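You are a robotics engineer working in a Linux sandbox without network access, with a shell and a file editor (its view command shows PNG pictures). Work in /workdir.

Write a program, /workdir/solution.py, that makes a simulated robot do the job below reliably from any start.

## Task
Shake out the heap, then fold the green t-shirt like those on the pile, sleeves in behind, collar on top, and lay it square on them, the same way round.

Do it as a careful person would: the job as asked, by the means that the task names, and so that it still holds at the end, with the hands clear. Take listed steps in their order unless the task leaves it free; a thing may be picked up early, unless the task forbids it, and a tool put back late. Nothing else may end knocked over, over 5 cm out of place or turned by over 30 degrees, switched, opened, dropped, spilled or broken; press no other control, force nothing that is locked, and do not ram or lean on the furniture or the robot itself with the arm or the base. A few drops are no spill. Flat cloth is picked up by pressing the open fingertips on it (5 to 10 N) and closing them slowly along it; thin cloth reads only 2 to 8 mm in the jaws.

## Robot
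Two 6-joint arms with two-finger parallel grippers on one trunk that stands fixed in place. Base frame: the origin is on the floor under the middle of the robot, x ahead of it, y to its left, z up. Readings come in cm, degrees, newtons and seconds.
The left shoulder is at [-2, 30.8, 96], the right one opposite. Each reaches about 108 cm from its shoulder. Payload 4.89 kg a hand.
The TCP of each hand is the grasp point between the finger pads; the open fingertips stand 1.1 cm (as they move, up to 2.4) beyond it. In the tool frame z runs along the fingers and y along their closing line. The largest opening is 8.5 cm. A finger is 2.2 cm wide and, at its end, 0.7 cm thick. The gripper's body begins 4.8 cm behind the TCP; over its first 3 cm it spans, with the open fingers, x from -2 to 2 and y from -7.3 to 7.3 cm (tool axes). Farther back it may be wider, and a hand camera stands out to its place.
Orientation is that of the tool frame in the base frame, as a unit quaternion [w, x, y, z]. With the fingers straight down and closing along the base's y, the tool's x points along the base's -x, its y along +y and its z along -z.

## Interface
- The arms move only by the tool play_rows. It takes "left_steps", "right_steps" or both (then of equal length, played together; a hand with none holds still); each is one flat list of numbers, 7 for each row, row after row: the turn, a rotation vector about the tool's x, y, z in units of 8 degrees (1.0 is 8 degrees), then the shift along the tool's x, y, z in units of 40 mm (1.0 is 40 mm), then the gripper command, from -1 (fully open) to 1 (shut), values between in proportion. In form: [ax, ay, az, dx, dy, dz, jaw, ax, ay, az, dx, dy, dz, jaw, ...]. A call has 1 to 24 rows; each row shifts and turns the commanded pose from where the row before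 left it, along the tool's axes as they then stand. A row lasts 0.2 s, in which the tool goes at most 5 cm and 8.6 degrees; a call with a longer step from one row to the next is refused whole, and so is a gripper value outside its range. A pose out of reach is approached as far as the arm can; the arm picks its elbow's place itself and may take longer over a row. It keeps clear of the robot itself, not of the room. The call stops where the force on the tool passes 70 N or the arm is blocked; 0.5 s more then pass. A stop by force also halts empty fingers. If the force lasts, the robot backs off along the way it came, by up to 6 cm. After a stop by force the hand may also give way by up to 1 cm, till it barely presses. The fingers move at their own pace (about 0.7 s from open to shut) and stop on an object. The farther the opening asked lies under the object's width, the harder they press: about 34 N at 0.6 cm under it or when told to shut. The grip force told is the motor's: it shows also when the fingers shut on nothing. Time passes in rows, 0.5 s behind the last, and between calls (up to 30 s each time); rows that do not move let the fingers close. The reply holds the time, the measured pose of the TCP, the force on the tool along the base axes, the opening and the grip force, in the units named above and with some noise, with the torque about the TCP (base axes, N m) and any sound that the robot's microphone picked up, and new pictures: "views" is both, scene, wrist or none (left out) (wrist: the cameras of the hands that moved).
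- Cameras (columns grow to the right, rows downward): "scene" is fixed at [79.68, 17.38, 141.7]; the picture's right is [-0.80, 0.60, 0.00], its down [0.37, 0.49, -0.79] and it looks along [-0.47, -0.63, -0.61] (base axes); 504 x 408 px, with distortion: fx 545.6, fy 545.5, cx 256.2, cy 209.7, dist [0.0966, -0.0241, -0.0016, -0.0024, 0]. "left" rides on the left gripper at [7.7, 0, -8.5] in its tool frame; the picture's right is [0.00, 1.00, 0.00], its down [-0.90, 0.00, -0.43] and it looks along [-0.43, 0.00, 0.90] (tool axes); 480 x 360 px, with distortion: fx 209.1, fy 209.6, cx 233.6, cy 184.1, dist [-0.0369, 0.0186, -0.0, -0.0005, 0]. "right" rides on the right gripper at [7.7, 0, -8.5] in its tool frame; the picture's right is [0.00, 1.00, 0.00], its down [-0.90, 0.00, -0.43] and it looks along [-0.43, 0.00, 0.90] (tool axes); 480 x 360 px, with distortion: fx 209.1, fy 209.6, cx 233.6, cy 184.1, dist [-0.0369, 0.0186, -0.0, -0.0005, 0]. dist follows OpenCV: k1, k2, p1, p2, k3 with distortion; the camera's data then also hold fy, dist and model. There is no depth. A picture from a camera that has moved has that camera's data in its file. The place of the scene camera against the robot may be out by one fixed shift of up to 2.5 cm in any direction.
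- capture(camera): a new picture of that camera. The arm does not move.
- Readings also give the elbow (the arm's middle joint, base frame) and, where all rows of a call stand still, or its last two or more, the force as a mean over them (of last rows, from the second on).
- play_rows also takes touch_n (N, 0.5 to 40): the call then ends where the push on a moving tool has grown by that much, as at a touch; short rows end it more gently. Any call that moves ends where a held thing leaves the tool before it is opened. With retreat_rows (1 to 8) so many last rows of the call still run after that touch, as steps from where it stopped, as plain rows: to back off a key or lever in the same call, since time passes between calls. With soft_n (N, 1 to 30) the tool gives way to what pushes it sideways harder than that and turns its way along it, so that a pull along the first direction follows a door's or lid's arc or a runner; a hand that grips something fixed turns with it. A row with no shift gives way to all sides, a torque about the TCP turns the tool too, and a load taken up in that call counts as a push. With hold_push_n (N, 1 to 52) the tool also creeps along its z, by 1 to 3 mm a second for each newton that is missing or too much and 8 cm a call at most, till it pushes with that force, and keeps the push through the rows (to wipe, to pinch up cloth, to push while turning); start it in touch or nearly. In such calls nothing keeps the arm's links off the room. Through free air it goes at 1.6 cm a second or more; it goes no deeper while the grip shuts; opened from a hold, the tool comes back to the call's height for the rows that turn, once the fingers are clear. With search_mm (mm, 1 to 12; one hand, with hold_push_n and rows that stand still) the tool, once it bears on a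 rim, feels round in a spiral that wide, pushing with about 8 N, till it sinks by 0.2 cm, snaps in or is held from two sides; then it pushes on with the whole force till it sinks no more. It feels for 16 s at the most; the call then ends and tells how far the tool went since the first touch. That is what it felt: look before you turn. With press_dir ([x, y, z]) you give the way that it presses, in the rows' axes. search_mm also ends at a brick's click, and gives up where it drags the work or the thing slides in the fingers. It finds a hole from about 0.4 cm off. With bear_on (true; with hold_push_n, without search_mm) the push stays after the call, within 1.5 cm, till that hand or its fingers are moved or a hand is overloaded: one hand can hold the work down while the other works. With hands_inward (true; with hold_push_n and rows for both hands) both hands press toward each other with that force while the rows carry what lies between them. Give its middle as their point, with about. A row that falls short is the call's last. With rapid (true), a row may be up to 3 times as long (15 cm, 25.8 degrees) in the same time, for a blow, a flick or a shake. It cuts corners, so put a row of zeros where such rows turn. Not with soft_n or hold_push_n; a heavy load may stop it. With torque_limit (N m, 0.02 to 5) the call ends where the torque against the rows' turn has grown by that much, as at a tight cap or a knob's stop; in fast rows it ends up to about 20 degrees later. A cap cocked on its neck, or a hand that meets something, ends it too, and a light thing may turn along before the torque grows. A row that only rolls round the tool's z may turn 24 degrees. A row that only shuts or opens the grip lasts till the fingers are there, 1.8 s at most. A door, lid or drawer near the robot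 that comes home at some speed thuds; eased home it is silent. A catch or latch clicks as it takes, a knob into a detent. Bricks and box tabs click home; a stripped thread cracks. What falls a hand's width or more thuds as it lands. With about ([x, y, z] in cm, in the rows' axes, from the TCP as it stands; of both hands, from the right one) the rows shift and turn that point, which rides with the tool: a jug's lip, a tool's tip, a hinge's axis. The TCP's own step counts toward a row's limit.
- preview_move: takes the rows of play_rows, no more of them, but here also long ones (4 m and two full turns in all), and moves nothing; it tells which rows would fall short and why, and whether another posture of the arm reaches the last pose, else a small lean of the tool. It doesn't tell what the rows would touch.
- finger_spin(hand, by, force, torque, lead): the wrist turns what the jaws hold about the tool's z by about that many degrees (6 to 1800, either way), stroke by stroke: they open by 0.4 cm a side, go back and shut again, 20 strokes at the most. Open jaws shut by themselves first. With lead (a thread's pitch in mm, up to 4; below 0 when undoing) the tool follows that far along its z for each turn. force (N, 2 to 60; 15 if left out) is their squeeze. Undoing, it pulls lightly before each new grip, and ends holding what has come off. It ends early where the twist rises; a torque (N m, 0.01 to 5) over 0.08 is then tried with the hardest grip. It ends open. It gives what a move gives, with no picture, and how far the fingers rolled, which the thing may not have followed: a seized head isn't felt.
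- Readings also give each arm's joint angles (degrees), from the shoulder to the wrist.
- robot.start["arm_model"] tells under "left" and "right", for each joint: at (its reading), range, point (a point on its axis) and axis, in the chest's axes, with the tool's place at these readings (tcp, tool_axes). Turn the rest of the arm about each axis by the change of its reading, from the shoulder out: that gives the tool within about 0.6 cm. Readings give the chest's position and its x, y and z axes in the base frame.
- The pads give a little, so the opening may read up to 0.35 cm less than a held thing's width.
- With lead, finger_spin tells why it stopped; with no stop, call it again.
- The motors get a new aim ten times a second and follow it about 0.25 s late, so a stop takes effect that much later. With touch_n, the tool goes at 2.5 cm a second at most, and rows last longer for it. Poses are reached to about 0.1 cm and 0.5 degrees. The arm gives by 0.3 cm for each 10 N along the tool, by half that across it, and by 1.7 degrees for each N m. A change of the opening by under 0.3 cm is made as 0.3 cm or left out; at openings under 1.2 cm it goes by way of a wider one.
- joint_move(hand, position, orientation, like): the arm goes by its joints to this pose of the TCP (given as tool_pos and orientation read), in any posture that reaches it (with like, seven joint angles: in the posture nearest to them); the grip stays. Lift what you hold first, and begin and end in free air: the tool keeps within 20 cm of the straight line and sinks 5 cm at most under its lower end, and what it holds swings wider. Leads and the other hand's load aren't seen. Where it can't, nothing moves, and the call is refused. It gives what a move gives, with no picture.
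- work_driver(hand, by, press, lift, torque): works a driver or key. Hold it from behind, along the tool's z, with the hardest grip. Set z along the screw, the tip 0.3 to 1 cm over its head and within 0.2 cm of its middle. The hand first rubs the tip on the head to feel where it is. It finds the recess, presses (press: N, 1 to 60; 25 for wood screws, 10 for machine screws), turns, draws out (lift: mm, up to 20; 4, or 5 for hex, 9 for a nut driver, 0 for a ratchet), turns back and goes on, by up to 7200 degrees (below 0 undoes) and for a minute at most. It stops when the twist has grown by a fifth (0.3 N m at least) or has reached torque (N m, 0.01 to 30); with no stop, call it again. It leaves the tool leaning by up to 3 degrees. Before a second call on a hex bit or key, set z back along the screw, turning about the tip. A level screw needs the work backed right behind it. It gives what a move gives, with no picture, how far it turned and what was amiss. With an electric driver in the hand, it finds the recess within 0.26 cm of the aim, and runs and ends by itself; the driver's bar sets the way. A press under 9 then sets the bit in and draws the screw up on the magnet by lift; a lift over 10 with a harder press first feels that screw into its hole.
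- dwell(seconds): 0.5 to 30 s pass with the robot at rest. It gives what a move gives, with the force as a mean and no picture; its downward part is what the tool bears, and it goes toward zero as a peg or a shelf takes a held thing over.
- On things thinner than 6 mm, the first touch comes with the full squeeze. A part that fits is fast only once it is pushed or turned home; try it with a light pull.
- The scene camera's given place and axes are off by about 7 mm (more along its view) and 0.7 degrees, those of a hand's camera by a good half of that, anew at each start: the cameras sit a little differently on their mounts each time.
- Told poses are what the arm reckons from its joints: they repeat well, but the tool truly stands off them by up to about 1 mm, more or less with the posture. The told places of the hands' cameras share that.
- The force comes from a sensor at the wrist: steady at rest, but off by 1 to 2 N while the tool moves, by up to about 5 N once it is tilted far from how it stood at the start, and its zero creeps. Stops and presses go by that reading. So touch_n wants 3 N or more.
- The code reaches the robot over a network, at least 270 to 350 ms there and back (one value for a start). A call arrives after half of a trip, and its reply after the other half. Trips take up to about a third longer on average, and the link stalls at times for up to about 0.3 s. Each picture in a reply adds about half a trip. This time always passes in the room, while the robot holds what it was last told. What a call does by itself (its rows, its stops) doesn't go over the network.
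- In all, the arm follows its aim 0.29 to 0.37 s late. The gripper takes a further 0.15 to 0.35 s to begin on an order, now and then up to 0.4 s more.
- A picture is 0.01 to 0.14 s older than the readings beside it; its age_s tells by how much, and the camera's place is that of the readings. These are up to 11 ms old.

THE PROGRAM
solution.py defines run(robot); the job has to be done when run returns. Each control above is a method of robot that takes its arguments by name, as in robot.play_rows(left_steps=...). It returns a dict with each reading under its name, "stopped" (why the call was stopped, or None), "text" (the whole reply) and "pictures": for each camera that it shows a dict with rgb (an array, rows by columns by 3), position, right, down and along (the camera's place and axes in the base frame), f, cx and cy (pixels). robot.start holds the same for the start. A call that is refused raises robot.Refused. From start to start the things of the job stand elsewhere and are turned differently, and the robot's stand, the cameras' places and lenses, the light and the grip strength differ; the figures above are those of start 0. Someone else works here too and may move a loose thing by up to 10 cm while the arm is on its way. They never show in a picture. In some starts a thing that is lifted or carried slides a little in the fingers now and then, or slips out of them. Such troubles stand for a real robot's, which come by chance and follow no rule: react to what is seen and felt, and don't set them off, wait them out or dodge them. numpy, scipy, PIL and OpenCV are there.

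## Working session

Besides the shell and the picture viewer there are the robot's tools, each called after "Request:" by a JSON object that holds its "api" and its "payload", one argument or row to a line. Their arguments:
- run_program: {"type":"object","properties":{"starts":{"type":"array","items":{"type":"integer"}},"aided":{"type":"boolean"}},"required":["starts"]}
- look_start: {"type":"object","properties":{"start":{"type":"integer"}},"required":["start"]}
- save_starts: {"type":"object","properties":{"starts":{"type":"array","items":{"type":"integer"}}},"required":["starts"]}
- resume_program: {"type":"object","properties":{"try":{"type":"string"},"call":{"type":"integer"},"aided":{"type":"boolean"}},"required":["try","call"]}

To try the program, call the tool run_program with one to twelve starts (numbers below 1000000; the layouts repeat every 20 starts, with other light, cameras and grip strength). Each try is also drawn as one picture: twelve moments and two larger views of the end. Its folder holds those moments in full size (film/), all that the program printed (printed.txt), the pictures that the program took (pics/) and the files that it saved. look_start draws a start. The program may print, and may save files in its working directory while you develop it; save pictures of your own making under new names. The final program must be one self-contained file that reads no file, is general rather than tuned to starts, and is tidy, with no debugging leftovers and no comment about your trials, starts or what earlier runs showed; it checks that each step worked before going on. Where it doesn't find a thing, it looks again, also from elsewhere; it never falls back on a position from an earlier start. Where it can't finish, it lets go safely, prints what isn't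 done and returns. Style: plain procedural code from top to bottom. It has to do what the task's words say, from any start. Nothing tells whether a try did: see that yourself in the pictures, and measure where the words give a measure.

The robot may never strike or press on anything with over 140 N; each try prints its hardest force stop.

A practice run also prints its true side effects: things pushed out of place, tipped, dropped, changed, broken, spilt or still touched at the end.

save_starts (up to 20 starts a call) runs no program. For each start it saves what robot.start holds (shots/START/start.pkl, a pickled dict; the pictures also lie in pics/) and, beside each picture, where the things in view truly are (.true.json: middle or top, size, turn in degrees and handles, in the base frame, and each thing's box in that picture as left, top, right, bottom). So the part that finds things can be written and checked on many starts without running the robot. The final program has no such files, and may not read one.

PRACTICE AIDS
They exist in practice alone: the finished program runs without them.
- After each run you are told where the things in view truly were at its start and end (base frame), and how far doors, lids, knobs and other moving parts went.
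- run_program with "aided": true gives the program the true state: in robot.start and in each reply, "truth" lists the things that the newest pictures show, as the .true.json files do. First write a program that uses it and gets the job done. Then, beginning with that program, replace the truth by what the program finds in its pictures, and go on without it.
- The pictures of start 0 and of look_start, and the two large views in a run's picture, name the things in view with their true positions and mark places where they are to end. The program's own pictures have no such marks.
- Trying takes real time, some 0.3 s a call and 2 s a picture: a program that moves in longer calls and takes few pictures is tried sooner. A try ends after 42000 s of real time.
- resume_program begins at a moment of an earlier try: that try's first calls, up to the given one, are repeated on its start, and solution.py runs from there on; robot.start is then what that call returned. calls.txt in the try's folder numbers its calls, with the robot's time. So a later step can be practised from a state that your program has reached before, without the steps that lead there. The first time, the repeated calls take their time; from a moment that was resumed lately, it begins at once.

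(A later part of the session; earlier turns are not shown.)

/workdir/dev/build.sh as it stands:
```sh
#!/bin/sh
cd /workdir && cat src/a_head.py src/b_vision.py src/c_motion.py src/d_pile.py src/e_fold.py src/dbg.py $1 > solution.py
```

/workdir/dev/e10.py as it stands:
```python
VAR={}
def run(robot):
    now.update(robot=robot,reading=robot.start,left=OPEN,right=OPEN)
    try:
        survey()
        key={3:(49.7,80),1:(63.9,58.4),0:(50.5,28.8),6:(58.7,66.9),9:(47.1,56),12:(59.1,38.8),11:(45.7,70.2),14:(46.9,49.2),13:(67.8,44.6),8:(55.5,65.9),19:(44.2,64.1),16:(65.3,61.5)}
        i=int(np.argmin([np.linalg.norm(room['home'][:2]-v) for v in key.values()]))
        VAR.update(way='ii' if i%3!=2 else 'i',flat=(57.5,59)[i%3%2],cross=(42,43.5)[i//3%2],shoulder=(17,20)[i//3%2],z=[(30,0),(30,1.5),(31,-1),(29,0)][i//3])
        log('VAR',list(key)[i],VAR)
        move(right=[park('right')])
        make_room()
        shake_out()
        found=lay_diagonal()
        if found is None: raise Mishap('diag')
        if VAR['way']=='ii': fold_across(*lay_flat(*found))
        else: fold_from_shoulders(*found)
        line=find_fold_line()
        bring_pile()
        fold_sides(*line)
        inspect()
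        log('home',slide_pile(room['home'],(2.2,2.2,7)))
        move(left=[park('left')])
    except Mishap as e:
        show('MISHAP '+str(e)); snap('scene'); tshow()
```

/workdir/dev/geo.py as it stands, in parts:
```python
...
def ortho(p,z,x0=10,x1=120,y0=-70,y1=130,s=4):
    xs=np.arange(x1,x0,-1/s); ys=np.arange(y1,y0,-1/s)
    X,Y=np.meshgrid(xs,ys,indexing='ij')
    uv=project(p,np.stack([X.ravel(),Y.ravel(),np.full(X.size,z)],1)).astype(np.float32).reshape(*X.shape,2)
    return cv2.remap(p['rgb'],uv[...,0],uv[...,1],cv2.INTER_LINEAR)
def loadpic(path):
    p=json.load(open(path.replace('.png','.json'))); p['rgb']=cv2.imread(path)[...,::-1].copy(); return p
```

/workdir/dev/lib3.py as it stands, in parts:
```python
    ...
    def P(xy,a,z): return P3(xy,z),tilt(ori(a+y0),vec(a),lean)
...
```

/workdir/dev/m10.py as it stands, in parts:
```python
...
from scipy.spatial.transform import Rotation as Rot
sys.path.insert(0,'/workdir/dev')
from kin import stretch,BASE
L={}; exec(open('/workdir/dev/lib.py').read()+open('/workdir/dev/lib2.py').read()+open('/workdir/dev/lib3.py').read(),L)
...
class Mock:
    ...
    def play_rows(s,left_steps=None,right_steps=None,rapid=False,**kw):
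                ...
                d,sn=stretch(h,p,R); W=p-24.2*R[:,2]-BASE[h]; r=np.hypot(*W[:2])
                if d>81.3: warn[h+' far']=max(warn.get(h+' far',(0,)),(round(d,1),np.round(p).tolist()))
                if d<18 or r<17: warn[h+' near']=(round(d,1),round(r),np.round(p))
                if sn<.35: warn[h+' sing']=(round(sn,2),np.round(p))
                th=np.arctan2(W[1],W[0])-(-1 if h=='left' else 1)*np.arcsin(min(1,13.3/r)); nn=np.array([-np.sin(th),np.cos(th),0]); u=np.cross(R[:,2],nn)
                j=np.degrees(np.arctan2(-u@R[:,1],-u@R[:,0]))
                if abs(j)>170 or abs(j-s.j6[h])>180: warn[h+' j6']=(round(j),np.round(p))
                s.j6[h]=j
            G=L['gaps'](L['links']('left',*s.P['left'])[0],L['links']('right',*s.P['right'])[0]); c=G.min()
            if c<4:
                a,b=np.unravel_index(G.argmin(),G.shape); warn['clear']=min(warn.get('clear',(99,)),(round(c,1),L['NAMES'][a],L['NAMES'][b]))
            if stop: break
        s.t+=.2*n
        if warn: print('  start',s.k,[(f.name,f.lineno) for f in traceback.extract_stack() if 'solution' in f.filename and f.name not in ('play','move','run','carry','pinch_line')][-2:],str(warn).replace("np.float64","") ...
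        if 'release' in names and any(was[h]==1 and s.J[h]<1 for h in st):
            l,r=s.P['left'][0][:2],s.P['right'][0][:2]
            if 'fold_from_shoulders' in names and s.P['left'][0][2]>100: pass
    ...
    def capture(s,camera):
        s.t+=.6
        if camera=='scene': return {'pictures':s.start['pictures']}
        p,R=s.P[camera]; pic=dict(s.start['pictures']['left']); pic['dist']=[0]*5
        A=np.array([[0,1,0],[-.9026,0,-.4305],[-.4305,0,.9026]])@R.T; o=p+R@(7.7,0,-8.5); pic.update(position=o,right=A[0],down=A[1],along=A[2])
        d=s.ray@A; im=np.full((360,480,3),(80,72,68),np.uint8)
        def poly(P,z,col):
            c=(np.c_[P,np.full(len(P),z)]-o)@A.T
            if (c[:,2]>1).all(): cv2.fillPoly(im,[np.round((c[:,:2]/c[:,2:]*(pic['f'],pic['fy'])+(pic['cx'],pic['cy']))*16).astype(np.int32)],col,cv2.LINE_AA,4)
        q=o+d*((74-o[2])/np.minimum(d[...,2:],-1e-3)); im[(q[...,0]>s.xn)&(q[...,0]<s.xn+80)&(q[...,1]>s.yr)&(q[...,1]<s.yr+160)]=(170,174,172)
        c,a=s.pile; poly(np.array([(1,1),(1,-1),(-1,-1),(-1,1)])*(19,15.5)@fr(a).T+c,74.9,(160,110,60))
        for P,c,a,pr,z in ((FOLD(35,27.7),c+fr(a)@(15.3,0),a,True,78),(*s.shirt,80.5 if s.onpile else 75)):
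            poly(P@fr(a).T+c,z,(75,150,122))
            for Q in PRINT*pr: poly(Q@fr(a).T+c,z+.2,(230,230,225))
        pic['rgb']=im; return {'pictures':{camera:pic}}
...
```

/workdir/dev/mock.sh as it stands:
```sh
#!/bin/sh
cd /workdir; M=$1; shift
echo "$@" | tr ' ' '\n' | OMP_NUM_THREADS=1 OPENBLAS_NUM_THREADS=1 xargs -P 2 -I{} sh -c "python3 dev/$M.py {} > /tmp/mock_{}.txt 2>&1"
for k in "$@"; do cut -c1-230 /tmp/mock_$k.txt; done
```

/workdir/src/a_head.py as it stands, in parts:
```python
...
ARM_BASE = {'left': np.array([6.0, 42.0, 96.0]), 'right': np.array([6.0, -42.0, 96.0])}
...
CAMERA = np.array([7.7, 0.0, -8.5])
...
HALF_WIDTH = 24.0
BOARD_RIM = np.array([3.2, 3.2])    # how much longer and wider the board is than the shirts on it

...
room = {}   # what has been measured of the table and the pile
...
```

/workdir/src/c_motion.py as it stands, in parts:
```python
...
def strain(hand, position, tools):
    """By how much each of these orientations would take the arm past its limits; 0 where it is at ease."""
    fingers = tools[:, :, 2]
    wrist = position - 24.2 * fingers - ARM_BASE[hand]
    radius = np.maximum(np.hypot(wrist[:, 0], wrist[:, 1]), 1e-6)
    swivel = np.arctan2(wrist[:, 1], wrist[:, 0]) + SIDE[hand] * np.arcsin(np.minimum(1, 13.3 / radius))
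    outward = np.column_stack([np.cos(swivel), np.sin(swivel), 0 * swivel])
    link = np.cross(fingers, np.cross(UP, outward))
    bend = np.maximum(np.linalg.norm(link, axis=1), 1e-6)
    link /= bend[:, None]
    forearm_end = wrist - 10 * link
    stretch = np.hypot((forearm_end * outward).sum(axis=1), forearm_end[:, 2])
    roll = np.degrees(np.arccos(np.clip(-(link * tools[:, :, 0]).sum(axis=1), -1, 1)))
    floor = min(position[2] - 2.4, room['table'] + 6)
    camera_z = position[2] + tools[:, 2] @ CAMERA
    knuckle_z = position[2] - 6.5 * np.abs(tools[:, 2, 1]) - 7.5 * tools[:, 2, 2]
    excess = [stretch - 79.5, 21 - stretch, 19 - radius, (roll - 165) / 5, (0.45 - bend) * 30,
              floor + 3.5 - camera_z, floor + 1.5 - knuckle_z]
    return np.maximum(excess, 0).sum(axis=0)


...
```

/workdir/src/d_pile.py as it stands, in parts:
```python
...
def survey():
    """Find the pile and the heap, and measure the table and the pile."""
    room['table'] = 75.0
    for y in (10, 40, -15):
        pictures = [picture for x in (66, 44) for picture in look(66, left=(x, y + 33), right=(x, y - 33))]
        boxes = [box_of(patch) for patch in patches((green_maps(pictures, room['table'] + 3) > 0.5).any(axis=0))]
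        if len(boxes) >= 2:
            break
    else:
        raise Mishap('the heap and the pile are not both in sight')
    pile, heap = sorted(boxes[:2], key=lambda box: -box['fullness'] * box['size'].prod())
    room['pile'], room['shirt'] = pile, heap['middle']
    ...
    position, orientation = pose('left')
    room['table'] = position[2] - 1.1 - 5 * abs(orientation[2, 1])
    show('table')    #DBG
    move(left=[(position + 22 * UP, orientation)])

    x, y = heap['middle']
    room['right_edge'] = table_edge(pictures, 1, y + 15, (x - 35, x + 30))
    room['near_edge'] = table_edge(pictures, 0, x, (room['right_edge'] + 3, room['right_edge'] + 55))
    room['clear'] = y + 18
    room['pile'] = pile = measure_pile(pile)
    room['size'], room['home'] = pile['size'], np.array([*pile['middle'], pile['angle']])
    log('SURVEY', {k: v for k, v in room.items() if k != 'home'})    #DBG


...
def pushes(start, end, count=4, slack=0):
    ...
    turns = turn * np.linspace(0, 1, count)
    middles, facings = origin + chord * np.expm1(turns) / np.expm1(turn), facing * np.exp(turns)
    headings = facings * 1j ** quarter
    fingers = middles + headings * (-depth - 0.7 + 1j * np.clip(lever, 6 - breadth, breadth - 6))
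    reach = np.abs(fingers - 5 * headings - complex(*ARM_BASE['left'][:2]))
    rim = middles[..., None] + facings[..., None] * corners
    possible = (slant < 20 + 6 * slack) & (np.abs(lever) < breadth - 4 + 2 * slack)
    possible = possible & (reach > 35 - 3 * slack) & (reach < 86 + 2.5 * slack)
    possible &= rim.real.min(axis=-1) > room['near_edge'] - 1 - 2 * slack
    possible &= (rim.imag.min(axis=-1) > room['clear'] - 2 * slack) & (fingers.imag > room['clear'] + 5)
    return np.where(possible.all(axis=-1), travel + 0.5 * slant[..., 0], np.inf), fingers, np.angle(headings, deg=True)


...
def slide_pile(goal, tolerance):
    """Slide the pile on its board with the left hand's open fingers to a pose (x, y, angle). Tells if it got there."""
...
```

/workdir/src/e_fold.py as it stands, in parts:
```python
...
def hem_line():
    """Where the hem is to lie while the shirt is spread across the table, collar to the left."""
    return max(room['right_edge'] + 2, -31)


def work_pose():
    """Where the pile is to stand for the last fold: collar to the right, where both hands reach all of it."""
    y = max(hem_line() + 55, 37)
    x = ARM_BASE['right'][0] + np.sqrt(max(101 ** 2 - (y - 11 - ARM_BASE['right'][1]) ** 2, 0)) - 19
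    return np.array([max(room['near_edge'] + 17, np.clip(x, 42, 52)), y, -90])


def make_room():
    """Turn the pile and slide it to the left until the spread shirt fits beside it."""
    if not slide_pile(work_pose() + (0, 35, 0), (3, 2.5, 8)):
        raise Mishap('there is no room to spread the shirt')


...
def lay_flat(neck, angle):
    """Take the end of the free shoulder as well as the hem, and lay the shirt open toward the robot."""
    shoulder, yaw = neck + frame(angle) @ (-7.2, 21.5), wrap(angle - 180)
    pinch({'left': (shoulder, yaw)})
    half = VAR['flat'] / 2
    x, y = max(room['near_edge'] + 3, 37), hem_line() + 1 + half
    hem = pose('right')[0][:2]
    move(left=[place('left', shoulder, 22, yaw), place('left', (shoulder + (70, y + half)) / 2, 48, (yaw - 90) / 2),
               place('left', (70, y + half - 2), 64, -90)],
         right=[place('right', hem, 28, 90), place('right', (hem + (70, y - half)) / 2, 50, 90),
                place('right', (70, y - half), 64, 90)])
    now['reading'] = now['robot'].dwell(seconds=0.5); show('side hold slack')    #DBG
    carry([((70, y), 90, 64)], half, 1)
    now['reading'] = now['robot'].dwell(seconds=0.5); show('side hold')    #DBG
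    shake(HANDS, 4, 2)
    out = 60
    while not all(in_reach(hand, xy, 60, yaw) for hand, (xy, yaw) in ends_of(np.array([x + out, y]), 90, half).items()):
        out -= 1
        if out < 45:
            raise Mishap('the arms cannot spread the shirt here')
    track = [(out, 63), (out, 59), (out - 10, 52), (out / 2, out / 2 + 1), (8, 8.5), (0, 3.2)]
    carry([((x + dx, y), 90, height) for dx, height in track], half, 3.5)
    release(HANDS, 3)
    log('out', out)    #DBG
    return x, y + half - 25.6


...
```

View /workdir/view/a.jpg

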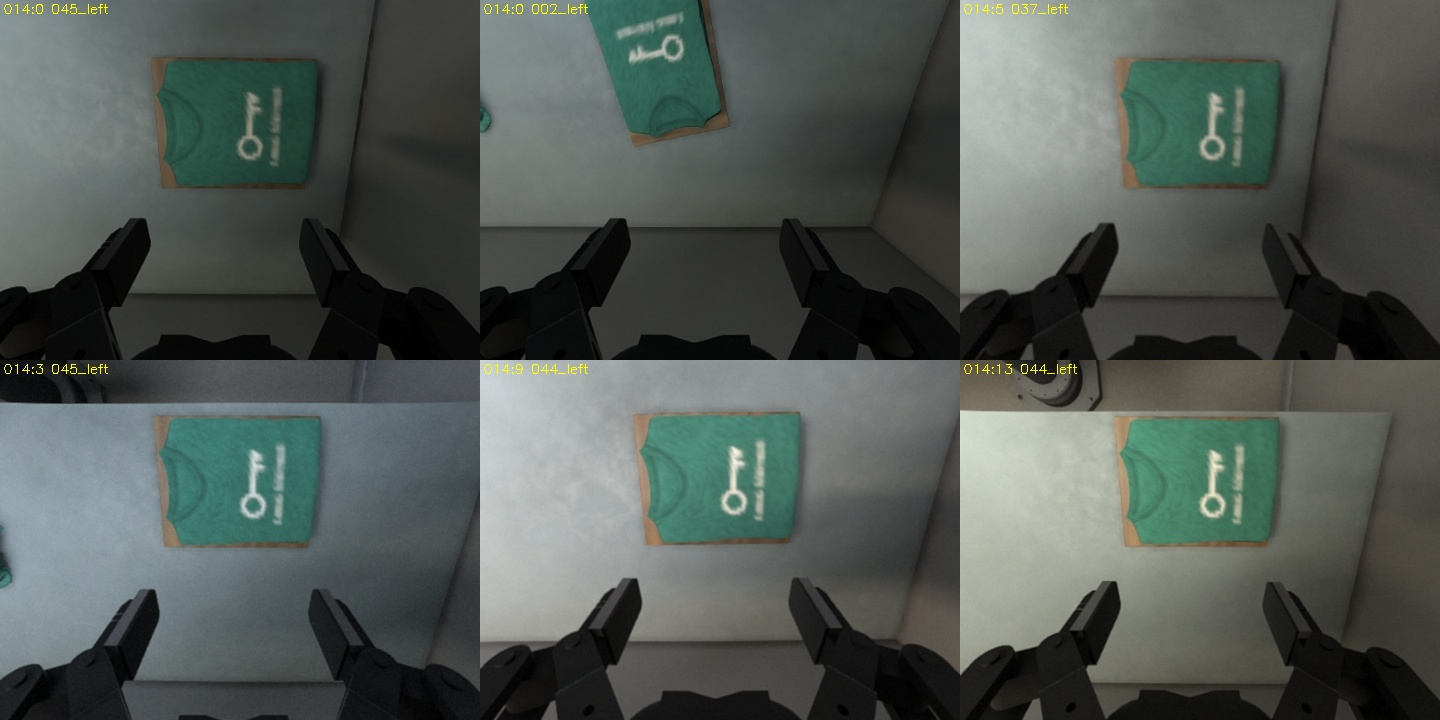

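```bash
cd /workdir && cat dev/geo.py | head -50; python3 - <<'EOF'
import sys; sys.path.insert(0,'/workdir/dev')
from geo import *
import glob
ims=[]
for k in (0,9,3,13,11,16):
    f=f'runs/014_start{k}/pics/002_left.png'
    p=loadpic(f)
    o=ortho(p,74,x0=10,x1=150,y0=-20,y1=180,s=2.4)[...,::-1].copy()
    o=np.clip(o*1.6,0,255).astype(np.uint8)
    for x in range(20,150,10):
        for y in range(-20,180,10):
            cv2.circle(o,(int((180-y)*2.4),int((150-x)*2.4)),2 if x==100 or y==100 else 1,(0,0,255),-1)
    cv2.putText(o,str(k),(3,14),0,.5,(0,255,255),1); ims.append(o)
cv2.imwrite('view/a.jpg',np.vstack([np.hstack(ims[:3]),np.hstack(ims[3:])]))
EOF
```

```text
import numpy as np, cv2, pickle, json
def K_of(p): return np.array([[p['f'],0,p['cx']],[0,p.get('fy',p['f']),p['cy']],[0,0,1.]])
def Rc(p): return np.array([p['right'],p['down'],p['along']],float)
def project(p,P):
    P=np.asarray(P,float).reshape(-1,3)
    c=(P-np.array(p['position']))@Rc(p).T
    z=np.maximum(c[:,2],1e-3)
    x=c[:,0]/z;y=c[:,1]/z
    k1,k2,p1,p2,k3=p['dist']; r2=np.minimum(x*x+y*y,4)
    g=1+k1*r2+k2*r2*r2+k3*r2**3
    xd=x*g+2*p1*x*y+p2*(r2+2*x*x); yd=y*g+p1*(r2+2*y*y)+2*p2*x*y
    uv=np.stack([xd*p['f']+p['cx'],yd*p.get('fy',p['f'])+p['cy']],1)
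    uv[(c[:,2]<=1)|(x*x+y*y>3.9)]=-1000
    return uv
def rays(p,uv):
    n=cv2.undistortPoints(np.asarray(uv,float).reshape(-1,1,2),K_of(p),np.array(p['dist'],float)).reshape(-1,2)
    return np.c_[n,np.ones(len(n))]@Rc(p)
def on_plane(p,uv,z):
    d=rays(p,uv); o=np.array(p['position']); return o+d*((z-o[2])/d[:,2])[:,None]
def ortho(p,z,x0=10,x1=120,y0=-70,y1=130,s=4):
    xs=np.arange(x1,x0,-1/s); ys=np.arange(y1,y0,-1/s)
    X,Y=np.meshgrid(xs,ys,indexing='ij')
    uv=project(p,np.stack([X.ravel(),Y.ravel(),np.full(X.size,z)],1)).astype(np.float32).reshape(*X.shape,2)
    return cv2.remap(p['rgb'],uv[...,0],uv[...,1],cv2.INTER_LINEAR)
def loadpic(path):
    p=json.load(open(path.replace('.png','.json'))); p['rgb']=cv2.imread(path)[...,::-1].copy(); return p
```

View /workdir/view/a.jpg

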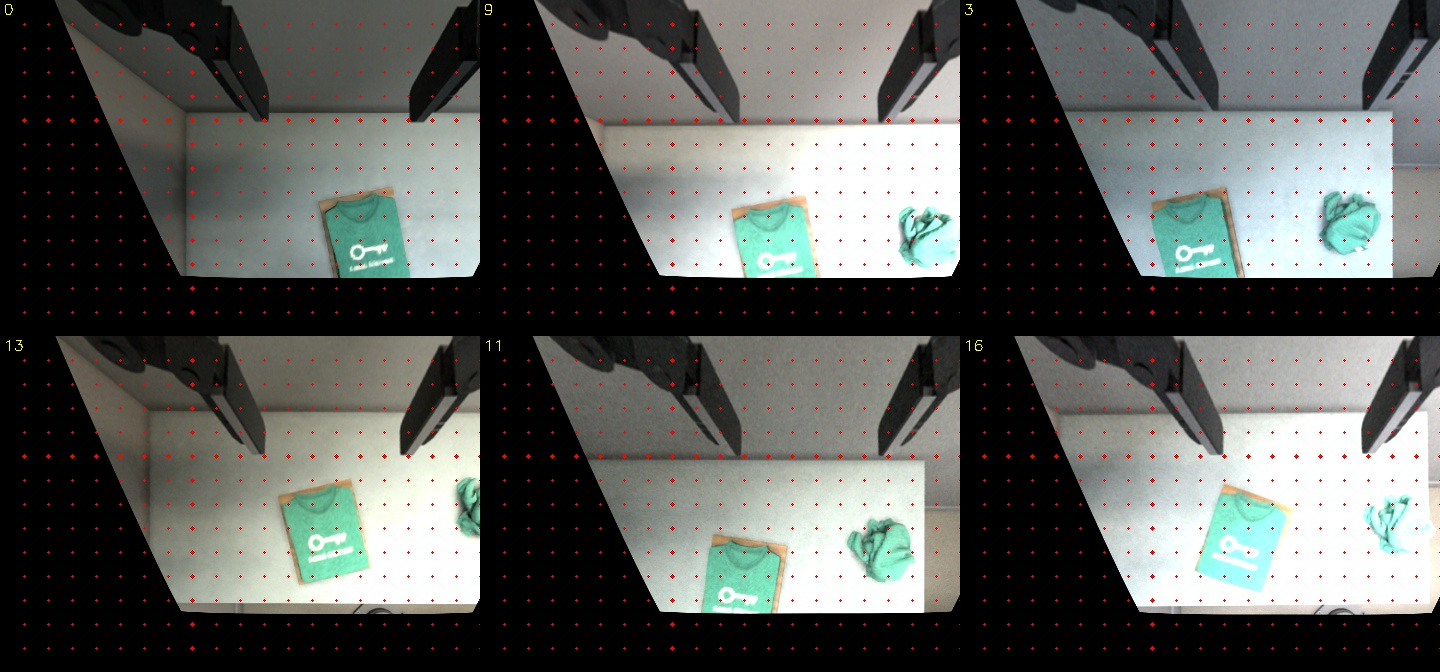

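```bash
cd /workdir && python3 - <<'EOF'
def sub(p,a,b,n=1):
    s=open(p).read(); assert a in s,(p,a); open(p,'w').write(s.replace(a,b) if n==0 else s.replace(a,b,n))
sub('src/a_head.py',"BOARD_RIM =","TABLE_SIZE = np.array([80.0, 153.0])    # its far edge and its left end stand against walls\nBOARD_RIM =")
sub('src/c_motion.py','''    camera_z = position[2] + tools[:, 2] @ CAMERA
''','''    camera = position + tools @ CAMERA
    farthest = np.maximum(camera + 3, wrist + ARM_BASE[hand] + 5)[:, :2]
''')
sub('src/c_motion.py','''              floor + 3.5 - camera_z, floor + 1.5 - knuckle_z]''','''              floor + 3.5 - camera[:, 2], floor + 1.5 - knuckle_z, *(farthest + 1.5 - room['walls']).T]''')
sub('src/d_pile.py',"    room['table'] = 75.0\n","    room['table'], room['walls'] = 75.0, np.array([95.0, 100.0])\n")
sub('src/d_pile.py',"    room['clear'] = y + 18\n","    room['walls'] = TABLE_SIZE + (room['near_edge'], room['right_edge'])\n    room['clear'] = y + 18\n")
sub('src/d_pile.py','''    possible &= rim.real.min''','''    for extent in (rim + 2 + 2j, fingers[..., None] + 10 + 10j, (fingers - 13 * headings)[..., None] + 4 + 4j):
        possible &= (extent.real.max(axis=-1) < room['walls'][0]) & (extent.imag.max(axis=-1) < room['walls'][1])
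    possible &= rim.real.min''')
sub('src/e_fold.py',"slide_pile(work_pose() + (0, 35, 0), (3, 2.5, 8))","slide_pile((work_pose()[0], hem_line() + 90, -90), (3, 2.5, 8))")
sub('src/e_fold.py',"    out = 60\n","    out = min(60, room['walls'][0] - 9 - x)\n")
sub('src/e_fold.py',"    x, y = max(room['near_edge'] + 3, 37), hem_line() + 1 + half","    x, y = max(room['near_edge'] + 3, min(37, room['walls'][0] - 62)), hem_line() + 1 + half")
sub('dev/m10.py',"            G=L['gaps']","""            for h in st:
                K=L['links'](h,*s.P[h])[0]; w=(np.array([s.xn+80,s.yr+153])-(K[...,:2].max(1)+L['RAD'][:,None])).min(1)
                if w.min()<2: warn['wall']=min(warn.get('wall',(99,)),(round(w.min(),1),h,L['NAMES'][w.argmin()]))
            G=L['gaps']""")
sub('dev/m10.py',"s.yr+160","s.yr+153")
EOF
dev/build.sh dev/e10.py; dev/mock.sh m10 0 1 2 3 4 5 6 7 8 9 10 11 12 13 14 15 16 17 18 19
```

```text
0 t 295 85 ['home True'] 6
1 t 323 99 ['home True'] 6
  start 2 [('fold_across', 773), ('pinch', 404)] {'clear': ((1.9), 'elbow', 'hand')}
2 t 317 98 ['home True'] 6
  start 3 [('fold_across', 773), ('pinch', 404)] {'clear': ((0.7), 'upper', 'w2')}
  start 3 [('fold_across', 773), ('pinch', 407)] {'clear': ((4.0), 'upper', 'w2')}
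  start 3 [('fold_across', 777)] {'left j6': (-175, ([ 81.,  42., 108.]))}
  start 3 [('fold_sides', 871)] {'clear': ((-0.3), 'elbow', 'knuckles')}
  start 3 [('fold_sides', 876)] {'clear': ((0.1), 'elbow', 'knuckles')}
  start 3 [('fold_sides', 876)] {'clear': ((-2.5), 'upper', 'w2')}
  start 3 [('release', 418), ('set_jaws', 386)] {'clear': ((-2.5), 'upper', 'w2')}
  start 3 [('fold_sides', 878), ('release', 419)] {'clear': ((-2.6), 'shoulder', 'camera')}
  start 3 [('inspect', 884)] {'clear': ((-2.5), 'upper', 'knuckles')}
3 t 333 99 ['home True'] 6
4 t 332 103 ['home True'] 7
5 t 294 85 ['home True'] 6
  start 6 [('fold_across', 773), ('pinch', 404)] {'clear': ((3.3), 'upper', 'hand')}
6 t 333 100 ['home True'] 6
  start 7 [('fold_across', 773), ('pinch', 404)] {'clear': ((3.4), 'upper', 'hand')}
7 t 307 95 ['home True'] 5
  start 8 [('fold_across', 773), ('pinch', 404)] {'clear': ((3.1), 'upper', 'hand')}
8 t 317 96 ['home True'] 5
9 t 324 99 ['home True'] 6
  start 10 [('fold_across', 773), ('pinch', 404)] {'clear': ((2.8), 'upper', 'hand')}
10 t 306 95 ['home True'] 5
  start 11 [('fold_across', 773), ('pinch', 404)] {'clear': ((2.6), 'upper', 'w2')}
  start 11 [('fold_sides', 876)] {'clear': ((0.9), 'shoulder', 'hand')}
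  start 11 [('release', 418), ('set_jaws', 386)] {'clear': ((0.9), 'shoulder', 'hand')}
  start 11 [('fold_sides', 878), ('release', 419)] {'clear': ((-1.4), 'shoulder', 'knuckles')}
  start 11 [('inspect', 884)] {'clear': ((1.6), 'shoulder', 'knuckles')}
11 t 309 95 ['home True'] 5
12 t 297 87 ['home True'] 6
13 t 287 85 ['home True'] 6
14 t 322 99 ['home True'] 6
  start 15 [('fold_across', 773), ('pinch', 404)] {'clear': ((3.4), 'upper', 'hand')}
15 t 325 99 ['home True'] 6
16 t 310 92 ['home True'] 7
17 t 30 9 ['MISHAP there is no room to spread the shirt t 29.1 | l [60.26, 90.96, 119.15] F[0.0, 0.0, '] 1
18 t 325 98 ['home True'] 6
  start 19 [('fold_across', 773), ('pinch', 404)] {'clear': ((3.1), 'upper', 'hand')}
19 t 320 99 ['home True'] 6
```

```bash
cd /workdir && python3 - <<'EOF'
p='dev/e10.py'; s=open(p).read()
s=s.replace("VAR.update(way='ii' if i%3!=2 else 'i',flat=(57.5,59)[i%3%2],cross=(42,43.5)[i//3%2],shoulder=(17,20)[i//3%2],","VAR.update(way='ii' if i%2 else 'i',flat=(57.5,59)[i//2%2],cross=(41,42.5)[i//6],shoulder=(17,20)[i//2%2],")
open(p,'w').write(s)
EOF
dev/build.sh dev/e10.py; dev/mock.sh m10 0 1 3 6 8 9 11 12 13 14 16 19; grep -h VAR /tmp/m{3,1,0,6,9,12,11,14,13,8,19,16}/log.txt
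```

```text
0 t 307 89 ['home True'] 7
1 t 323 99 ['home True'] 6
  start 3 [('fold_sides', 871)] {'clear': ((-0.3), 'elbow', 'knuckles')}
  start 3 [('fold_sides', 876)] {'clear': ((0.1), 'elbow', 'knuckles')}
  start 3 [('fold_sides', 876)] {'clear': ((-2.5), 'upper', 'w2')}
  start 3 [('release', 418), ('set_jaws', 386)] {'clear': ((-2.5), 'upper', 'w2')}
  start 3 [('fold_sides', 878), ('release', 419)] {'clear': ((-2.6), 'shoulder', 'camera')}
  start 3 [('inspect', 884)] {'clear': ((-2.7), 'upper', 'knuckles')}
3 t 303 87 ['home True'] 6
  start 6 [('fold_across', 773), ('pinch', 404)] {'clear': ((3.1), 'upper', 'hand')}
6 t 333 100 ['home True'] 6
  start 8 [('fold_across', 773), ('pinch', 404)] {'clear': ((3.1), 'upper', 'hand')}
8 t 317 96 ['home True'] 5
9 t 296 87 ['home True'] 6
  start 11 [('fold_sides', 876)] {'clear': ((1.0), 'shoulder', 'hand')}
  start 11 [('release', 418), ('set_jaws', 386)] {'clear': ((1.0), 'shoulder', 'hand')}
  start 11 [('fold_sides', 878), ('release', 419)] {'clear': ((-1.3), 'shoulder', 'knuckles')}
  start 11 [('inspect', 884)] {'clear': ((1.2), 'shoulder', 'knuckles')}
11 t 279 83 ['home True'] 5
12 t 325 98 ['home True'] 6
13 t 287 85 ['home True'] 6
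14 t 322 99 ['home True'] 6
  start 16 [('fold_across', 773), ('pinch', 404)] {'clear': ((0.8), 'elbow', 'hand')}
16 t 329 100 ['home True'] 6
19 t 291 86 ['home True'] 6
VAR 3 {'way': 'i', 'flat': 57.5, 'cross': 41, 'shoulder': 17, 'z': (30, 0)}
VAR 1 {'way': 'ii', 'flat': 57.5, 'cross': 41, 'shoulder': 17, 'z': (30, 0)}
VAR 0 {'way': 'i', 'flat': 59, 'cross': 41, 'shoulder': 20, 'z': (30, 0)}
VAR 6 {'way': 'ii', 'flat': 59, 'cross': 41, 'shoulder': 20, 'z': (30, 1.5)}
VAR 9 {'way': 'i', 'flat': 57.5, 'cross': 41, 'shoulder': 17, 'z': (30, 1.5)}
VAR 12 {'way': 'ii', 'flat': 57.5, 'cross': 41, 'shoulder': 17, 'z': (30, 1.5)}
VAR 11 {'way': 'i', 'flat': 59, 'cross': 42.5, 'shoulder': 20, 'z': (31, -1)}
VAR 14 {'way': 'ii', 'flat': 59, 'cross': 42.5, 'shoulder': 20, 'z': (31, -1)}
VAR 13 {'way': 'i', 'flat': 57.5, 'cross': 42.5, 'shoulder': 17, 'z': (31, -1)}
VAR 8 {'way': 'ii', 'flat': 57.5, 'cross': 42.5, 'shoulder': 17, 'z': (29, 0)}
VAR 19 {'way': 'i', 'flat': 59, 'cross': 42.5, 'shoulder': 20, 'z': (29, 0)}
VAR 16 {'way': 'ii', 'flat': 59, 'cross': 42.5, 'shoulder': 20, 'z': (29, 0)}
```

Request:
{"api": "run_program", "payload": {
  "starts": [0,1,3,6,8,9,11,12,13,14,16,19],
  "aided": true
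}}

```text
start 0: the program ran to its end; ended at 333 s after 114 calls; force stops 0; side effects: none; picture: runs/015_start0/film.png
truly, at the start (base frame, cm): green t-shirt middle [56.3, -37.7, 78.1], its own corners (two of the hem, then the upper outer ends) [[69.4, -39.4, 74.3], [54.5, -39.9, 74.2], [67.2, -28.4, 74.2], [64.0, -45.4, 74.1]], the middle of its top edge [43.7, -33.6, 74.7], 13% lying open
truly, at the end (base frame, cm): green t-shirt middle [49.5, 27.2, 80.1], its own corners (two of the hem, then the upper outer ends) [[63.4, 36.7, 79.0], [63.0, 22.2, 79.0], [53.1, 29.2, 79.4], [55.8, 27.9, 78.9]], the middle of its top edge [62.1, 29.7, 79.4], 30% lying open

start 1: the program ran to its end; ended at 366 s after 125 calls; force stops 0; side effects: none; picture: runs/015_start1/film.png
truly, at the start (base frame, cm): green t-shirt middle [77.7, -8.1, 78.1], its own corners (two of the hem, then the upper outer ends) [[90.8, -6.9, 74.3], [76.3, -10.7, 74.2], [86.3, 3.3, 74.2], [86.8, -14.0, 74.1]], the middle of its top edge [64.5, -6.9, 74.8], 13% lying open; folded green t-shirt middle [63.9, 58.4, 77.8], turned -75.0 degrees
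truly, at the end (base frame, cm): green t-shirt middle [59.4, 59.5, 80.4], its own corners (two of the hem, then the upper outer ends) [[56.8, 50.1, 79.0], [54.3, 62.1, 80.8], [65.6, 64.8, 79.8], [69.4, 55.4, 78.9]], the middle of its top edge [81.5, 61.9, 79.0], 30% lying open; folded green t-shirt middle [67.3, 59.3, 77.8], turned -76.0 degrees; folded green t-shirt middle [67.5, 59.8, 75.9], turned -78.0 degrees

start 3: the program ran to its end; ended at 287 s after 99 calls; force stops 0; side effects: pile board was pushed out of place; crew tee is still touched; picture: runs/015_start3/film.png
truly, at the start (base frame, cm): green t-shirt middle [56.8, 19.2, 78.1], its own corners (two of the hem, then the upper outer ends) [[68.8, 13.9, 74.3], [54.3, 17.6, 74.2], [69.8, 25.0, 74.1], [61.9, 9.7, 74.1]], the middle of its top edge [45.8, 26.8, 74.8], 13% lying open; folded green t-shirt middle [49.7, 80.0, 77.8], turned -77.0 degrees
truly, at the end (base frame, cm): green t-shirt middle [43.8, 59.8, 80.5], its own corners (two of the hem, then the upper outer ends) [[44.3, 52.6, 79.0], [38.3, 41.9, 79.0], [38.9, 46.3, 78.9], [41.7, 65.9, 79.8]], the middle of its top edge [51.1, 46.0, 79.8], 29% lying open; folded green t-shirt middle [42.1, 56.6, 77.8], turned -179.0 degrees; folded green t-shirt middle [42.5, 56.3, 75.9], turned 179.0 degrees; shirt board middle [42.3, 56.1, 74.4], turned 180.0 degrees

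start 6: the program ran to its end; ended at 379 s after 130 calls; force stops 1, the hardest at 79 N; side effects: pile board was pushed out of place; pile board is still touched; crew tee is still touched; picture: runs/015_start6/film.png
truly, at the start (base frame, cm): green t-shirt middle [61.1, 2.9, 78.1], its own corners (two of the hem, then the upper outer ends) [[74.0, 0.6, 74.3], [59.1, 0.7, 74.2], [72.3, 11.7, 74.1], [68.4, -5.1, 74.1]], the middle of its top edge [48.6, 7.5, 74.8], 13% lying open
truly, at the end (base frame, cm): green t-shirt middle [57.4, 65.0, 79.6], its own corners (two of the hem, then the upper outer ends) [[73.9, 69.5, 78.8], [69.5, 53.4, 79.9], [59.3, 66.6, 79.1], [62.6, 63.1, 78.8]], the middle of its top edge [74.3, 60.3, 79.1], 30% lying open; shirt board middle [68.6, 43.1, 74.4], turned -164.0 degrees; folded green t-shirt middle [59.5, 64.1, 75.7], turned -101.0 degrees; folded green t-shirt middle [59.1, 64.0, 77.7], turned -99.0 degrees

start 8: the program ran to its end; ended at 397 s after 133 calls; force stops 0; side effects: none; picture: runs/015_start8/film.png
truly, at the start (base frame, cm): green t-shirt middle [71.4, 9.3, 78.1], its own corners (two of the hem, then the upper outer ends) [[84.5, 7.7, 74.3], [69.6, 7.0, 74.2], [82.3, 18.6, 74.1], [79.1, 1.7, 74.1]], the middle of its top edge [58.8, 13.3, 74.7], 13% lying open; folded green t-shirt middle [55.5, 65.9, 77.8], turned -96.0 degrees; folded green t-shirt middle [55.9, 66.2, 75.9], turned -98.0 degrees; shirt board middle [56.0, 66.0, 74.4], turned -97.0 degrees
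truly, at the end (base frame, cm): green t-shirt middle [53.5, 65.3, 80.1], its own corners (two of the hem, then the upper outer ends) [[70.1, 71.5, 79.0], [64.5, 58.1, 79.0], [53.0, 67.6, 80.0], [63.1, 60.6, 78.9]], the middle of its top edge [67.3, 64.3, 80.6], 28% lying open; folded green t-shirt middle [54.5, 65.5, 77.8], turned -95.0 degrees; shirt board middle [55.1, 65.8, 74.4], turned -96.0 degrees

start 9: the program ran to its end; ended at 324 s after 114 calls; force stops 0; side effects: none; picture: runs/015_start9/film.png
truly, at the start (base frame, cm): green t-shirt middle [51.3, -4.8, 78.1], its own corners (two of the hem, then the upper outer ends) [[63.8, -8.9, 74.3], [49.0, -6.7, 74.2], [63.7, 2.3, 74.1], [57.4, -13.8, 74.1]], the middle of its top edge [39.6, 1.5, 74.8], 13% lying open
truly, at the end (base frame, cm): green t-shirt middle [45.2, 55.0, 80.2], its own corners (two of the hem, then the upper outer ends) [[58.6, 72.0, 75.6], [58.8, 51.9, 79.9], [44.9, 54.9, 78.9], [47.5, 62.2, 78.9]], the middle of its top edge [59.3, 53.7, 79.9], 31% lying open; folded green t-shirt middle [47.2, 55.2, 77.8], turned -79.0 degrees; shirt board middle [48.7, 55.4, 74.4], turned -82.0 degrees

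start 11: the program ran to its end; ended at 296 s after 102 calls; force stops 0; side effects: pile board was pushed out of place; crew tee is still touched; picture: runs/015_start11/film.png
truly, at the start (base frame, cm): green t-shirt middle [60.8, 13.3, 78.1], its own corners (two of the hem, then the upper outer ends) [[73.5, 16.9, 74.3], [59.9, 10.5, 74.2], [67.2, 26.1, 74.2], [70.8, 9.2, 74.1]], the middle of its top edge [47.5, 12.2, 74.8], 13% lying open
truly, at the end (base frame, cm): green t-shirt middle [44.6, 54.3, 80.3], its own corners (two of the hem, then the upper outer ends) [[49.6, 39.1, 79.0], [35.7, 37.6, 79.6], [42.3, 46.4, 78.9], [40.7, 52.9, 78.9]], the middle of its top edge [47.9, 44.5, 80.8], 28% lying open; folded green t-shirt middle [44.7, 51.8, 77.8], turned -179.0 degrees; folded green t-shirt middle [45.1, 51.4, 75.9], turned 179.0 degrees; shirt board middle [45.1, 51.5, 74.4], turned -178.0 degrees

start 12: the program ran to its end; ended at 392 s after 136 calls; force stops 0; side effects: none; picture: runs/015_start12/film.png
truly, at the start (base frame, cm): green t-shirt middle [62.9, -19.6, 78.1], its own corners (two of the hem, then the upper outer ends) [[76.1, -20.2, 74.3], [61.3, -22.0, 74.2], [73.0, -9.4, 74.1], [71.2, -26.6, 74.1]], the middle of its top edge [50.0, -16.6, 74.8], 13% lying open
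truly, at the end (base frame, cm): green t-shirt middle [57.2, 38.6, 79.8], its own corners (two of the hem, then the upper outer ends) [[70.9, 51.2, 79.0], [71.6, 34.0, 79.2], [59.9, 40.0, 79.8], [63.2, 38.4, 78.9]], the middle of its top edge [73.8, 43.1, 79.3], 32% lying open

start 13: the program ran to its end; ended at 325 s after 113 calls; force stops 0; side effects: none; picture: runs/015_start13/film.png
truly, at the start (base frame, cm): green t-shirt middle [78.5, -20.5, 78.1], its own corners (two of the hem, then the upper outer ends) [[91.1, -24.3, 74.3], [76.3, -22.4, 74.2], [90.8, -13.1, 74.2], [84.8, -29.3, 74.1]], the middle of its top edge [66.7, -14.4, 74.8], 13% lying open; folded green t-shirt middle [67.8, 44.6, 77.8], turned -76.0 degrees; folded green t-shirt middle [68.0, 45.0, 75.9], turned -77.0 degrees; shirt board middle [68.3, 44.9, 74.4], turned -76.0 degrees
truly, at the end (base frame, cm): green t-shirt middle [63.7, 43.6, 80.5], its own corners (two of the hem, then the upper outer ends) [[65.9, 39.5, 79.6], [65.0, 52.7, 80.6], [76.6, 48.3, 78.9], [67.5, 38.7, 78.9]], the middle of its top edge [83.0, 49.5, 79.0], 29% lying open

start 14: the program ran to its end; ended at 378 s after 127 calls; force stops 0; side effects: none; picture: runs/015_start14/film.png
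truly, at the start (base frame, cm): green t-shirt middle [59.5, -4.2, 78.1], its own corners (two of the hem, then the upper outer ends) [[72.5, -6.7, 74.3], [57.5, -6.3, 74.2], [71.0, 4.3, 74.1], [66.7, -12.4, 74.1]], the middle of its top edge [47.2, 0.7, 74.8], 13% lying open
truly, at the end (base frame, cm): green t-shirt middle [45.4, 48.0, 80.0], its own corners (two of the hem, then the upper outer ends) [[64.2, 50.2, 79.0], [60.5, 35.8, 79.9], [41.7, 49.2, 79.4], [52.3, 45.3, 78.9]], the middle of its top edge [61.3, 48.4, 80.0], 30% lying open; folded green t-shirt middle [50.1, 48.3, 77.8], turned -86.0 degrees; folded green t-shirt middle [50.4, 48.7, 75.9], turned -88.0 degrees; shirt board middle [50.6, 48.5, 74.4], turned -87.0 degrees

start 16: the program ran to its end; ended at 398 s after 141 calls; force stops 0; side effects: none; picture: runs/015_start16/film.png
truly, at the start (base frame, cm): green t-shirt middle [71.1, -1.0, 78.1], its own corners (two of the hem, then the upper outer ends) [[84.0, 1.4, 74.3], [70.0, -3.7, 74.2], [78.6, 11.2, 74.1], [80.7, -5.9, 74.1]], the middle of its top edge [57.8, -1.0, 74.8], 13% lying open
truly, at the end (base frame, cm): green t-shirt middle [62.4, 62.0, 80.1], its own corners (two of the hem, then the upper outer ends) [[80.9, 71.7, 78.5], [72.8, 54.5, 78.9], [62.7, 68.1, 78.9], [72.2, 62.8, 78.9]], the middle of its top edge [74.6, 53.3, 80.9], 28% lying open; folded green t-shirt middle [65.5, 61.4, 77.8], turned -110.0 degrees; folded green t-shirt middle [65.9, 61.6, 75.9], turned -111.0 degrees

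start 19: the program ran to its end; ended at 347 s after 121 calls; force stops 0; side effects: none; picture: runs/015_start19/film.png
truly, at the start (base frame, cm): green t-shirt middle [58.2, -0.6, 78.1], its own corners (two of the hem, then the upper outer ends) [[71.1, 2.3, 74.3], [57.2, -3.4, 74.2], [65.3, 11.8, 74.2], [68.0, -5.2, 74.1]], the middle of its top edge [45.0, -1.1, 74.8], 13% lying open
truly, at the end (base frame, cm): green t-shirt middle [43.0, 64.4, 80.0], its own corners (two of the hem, then the upper outer ends) [[55.3, 67.7, 79.0], [59.7, 57.8, 79.5], [50.7, 66.4, 79.3], [45.5, 62.8, 78.9]], the middle of its top edge [55.4, 66.7, 79.6], 30% lying open; folded green t-shirt middle [45.6, 64.1, 77.8], turned -83.0 degrees; folded green t-shirt middle [45.9, 64.5, 75.9], turned -84.0 degrees; shirt board middle [46.6, 64.3, 74.4], turned -84.0 degrees
```

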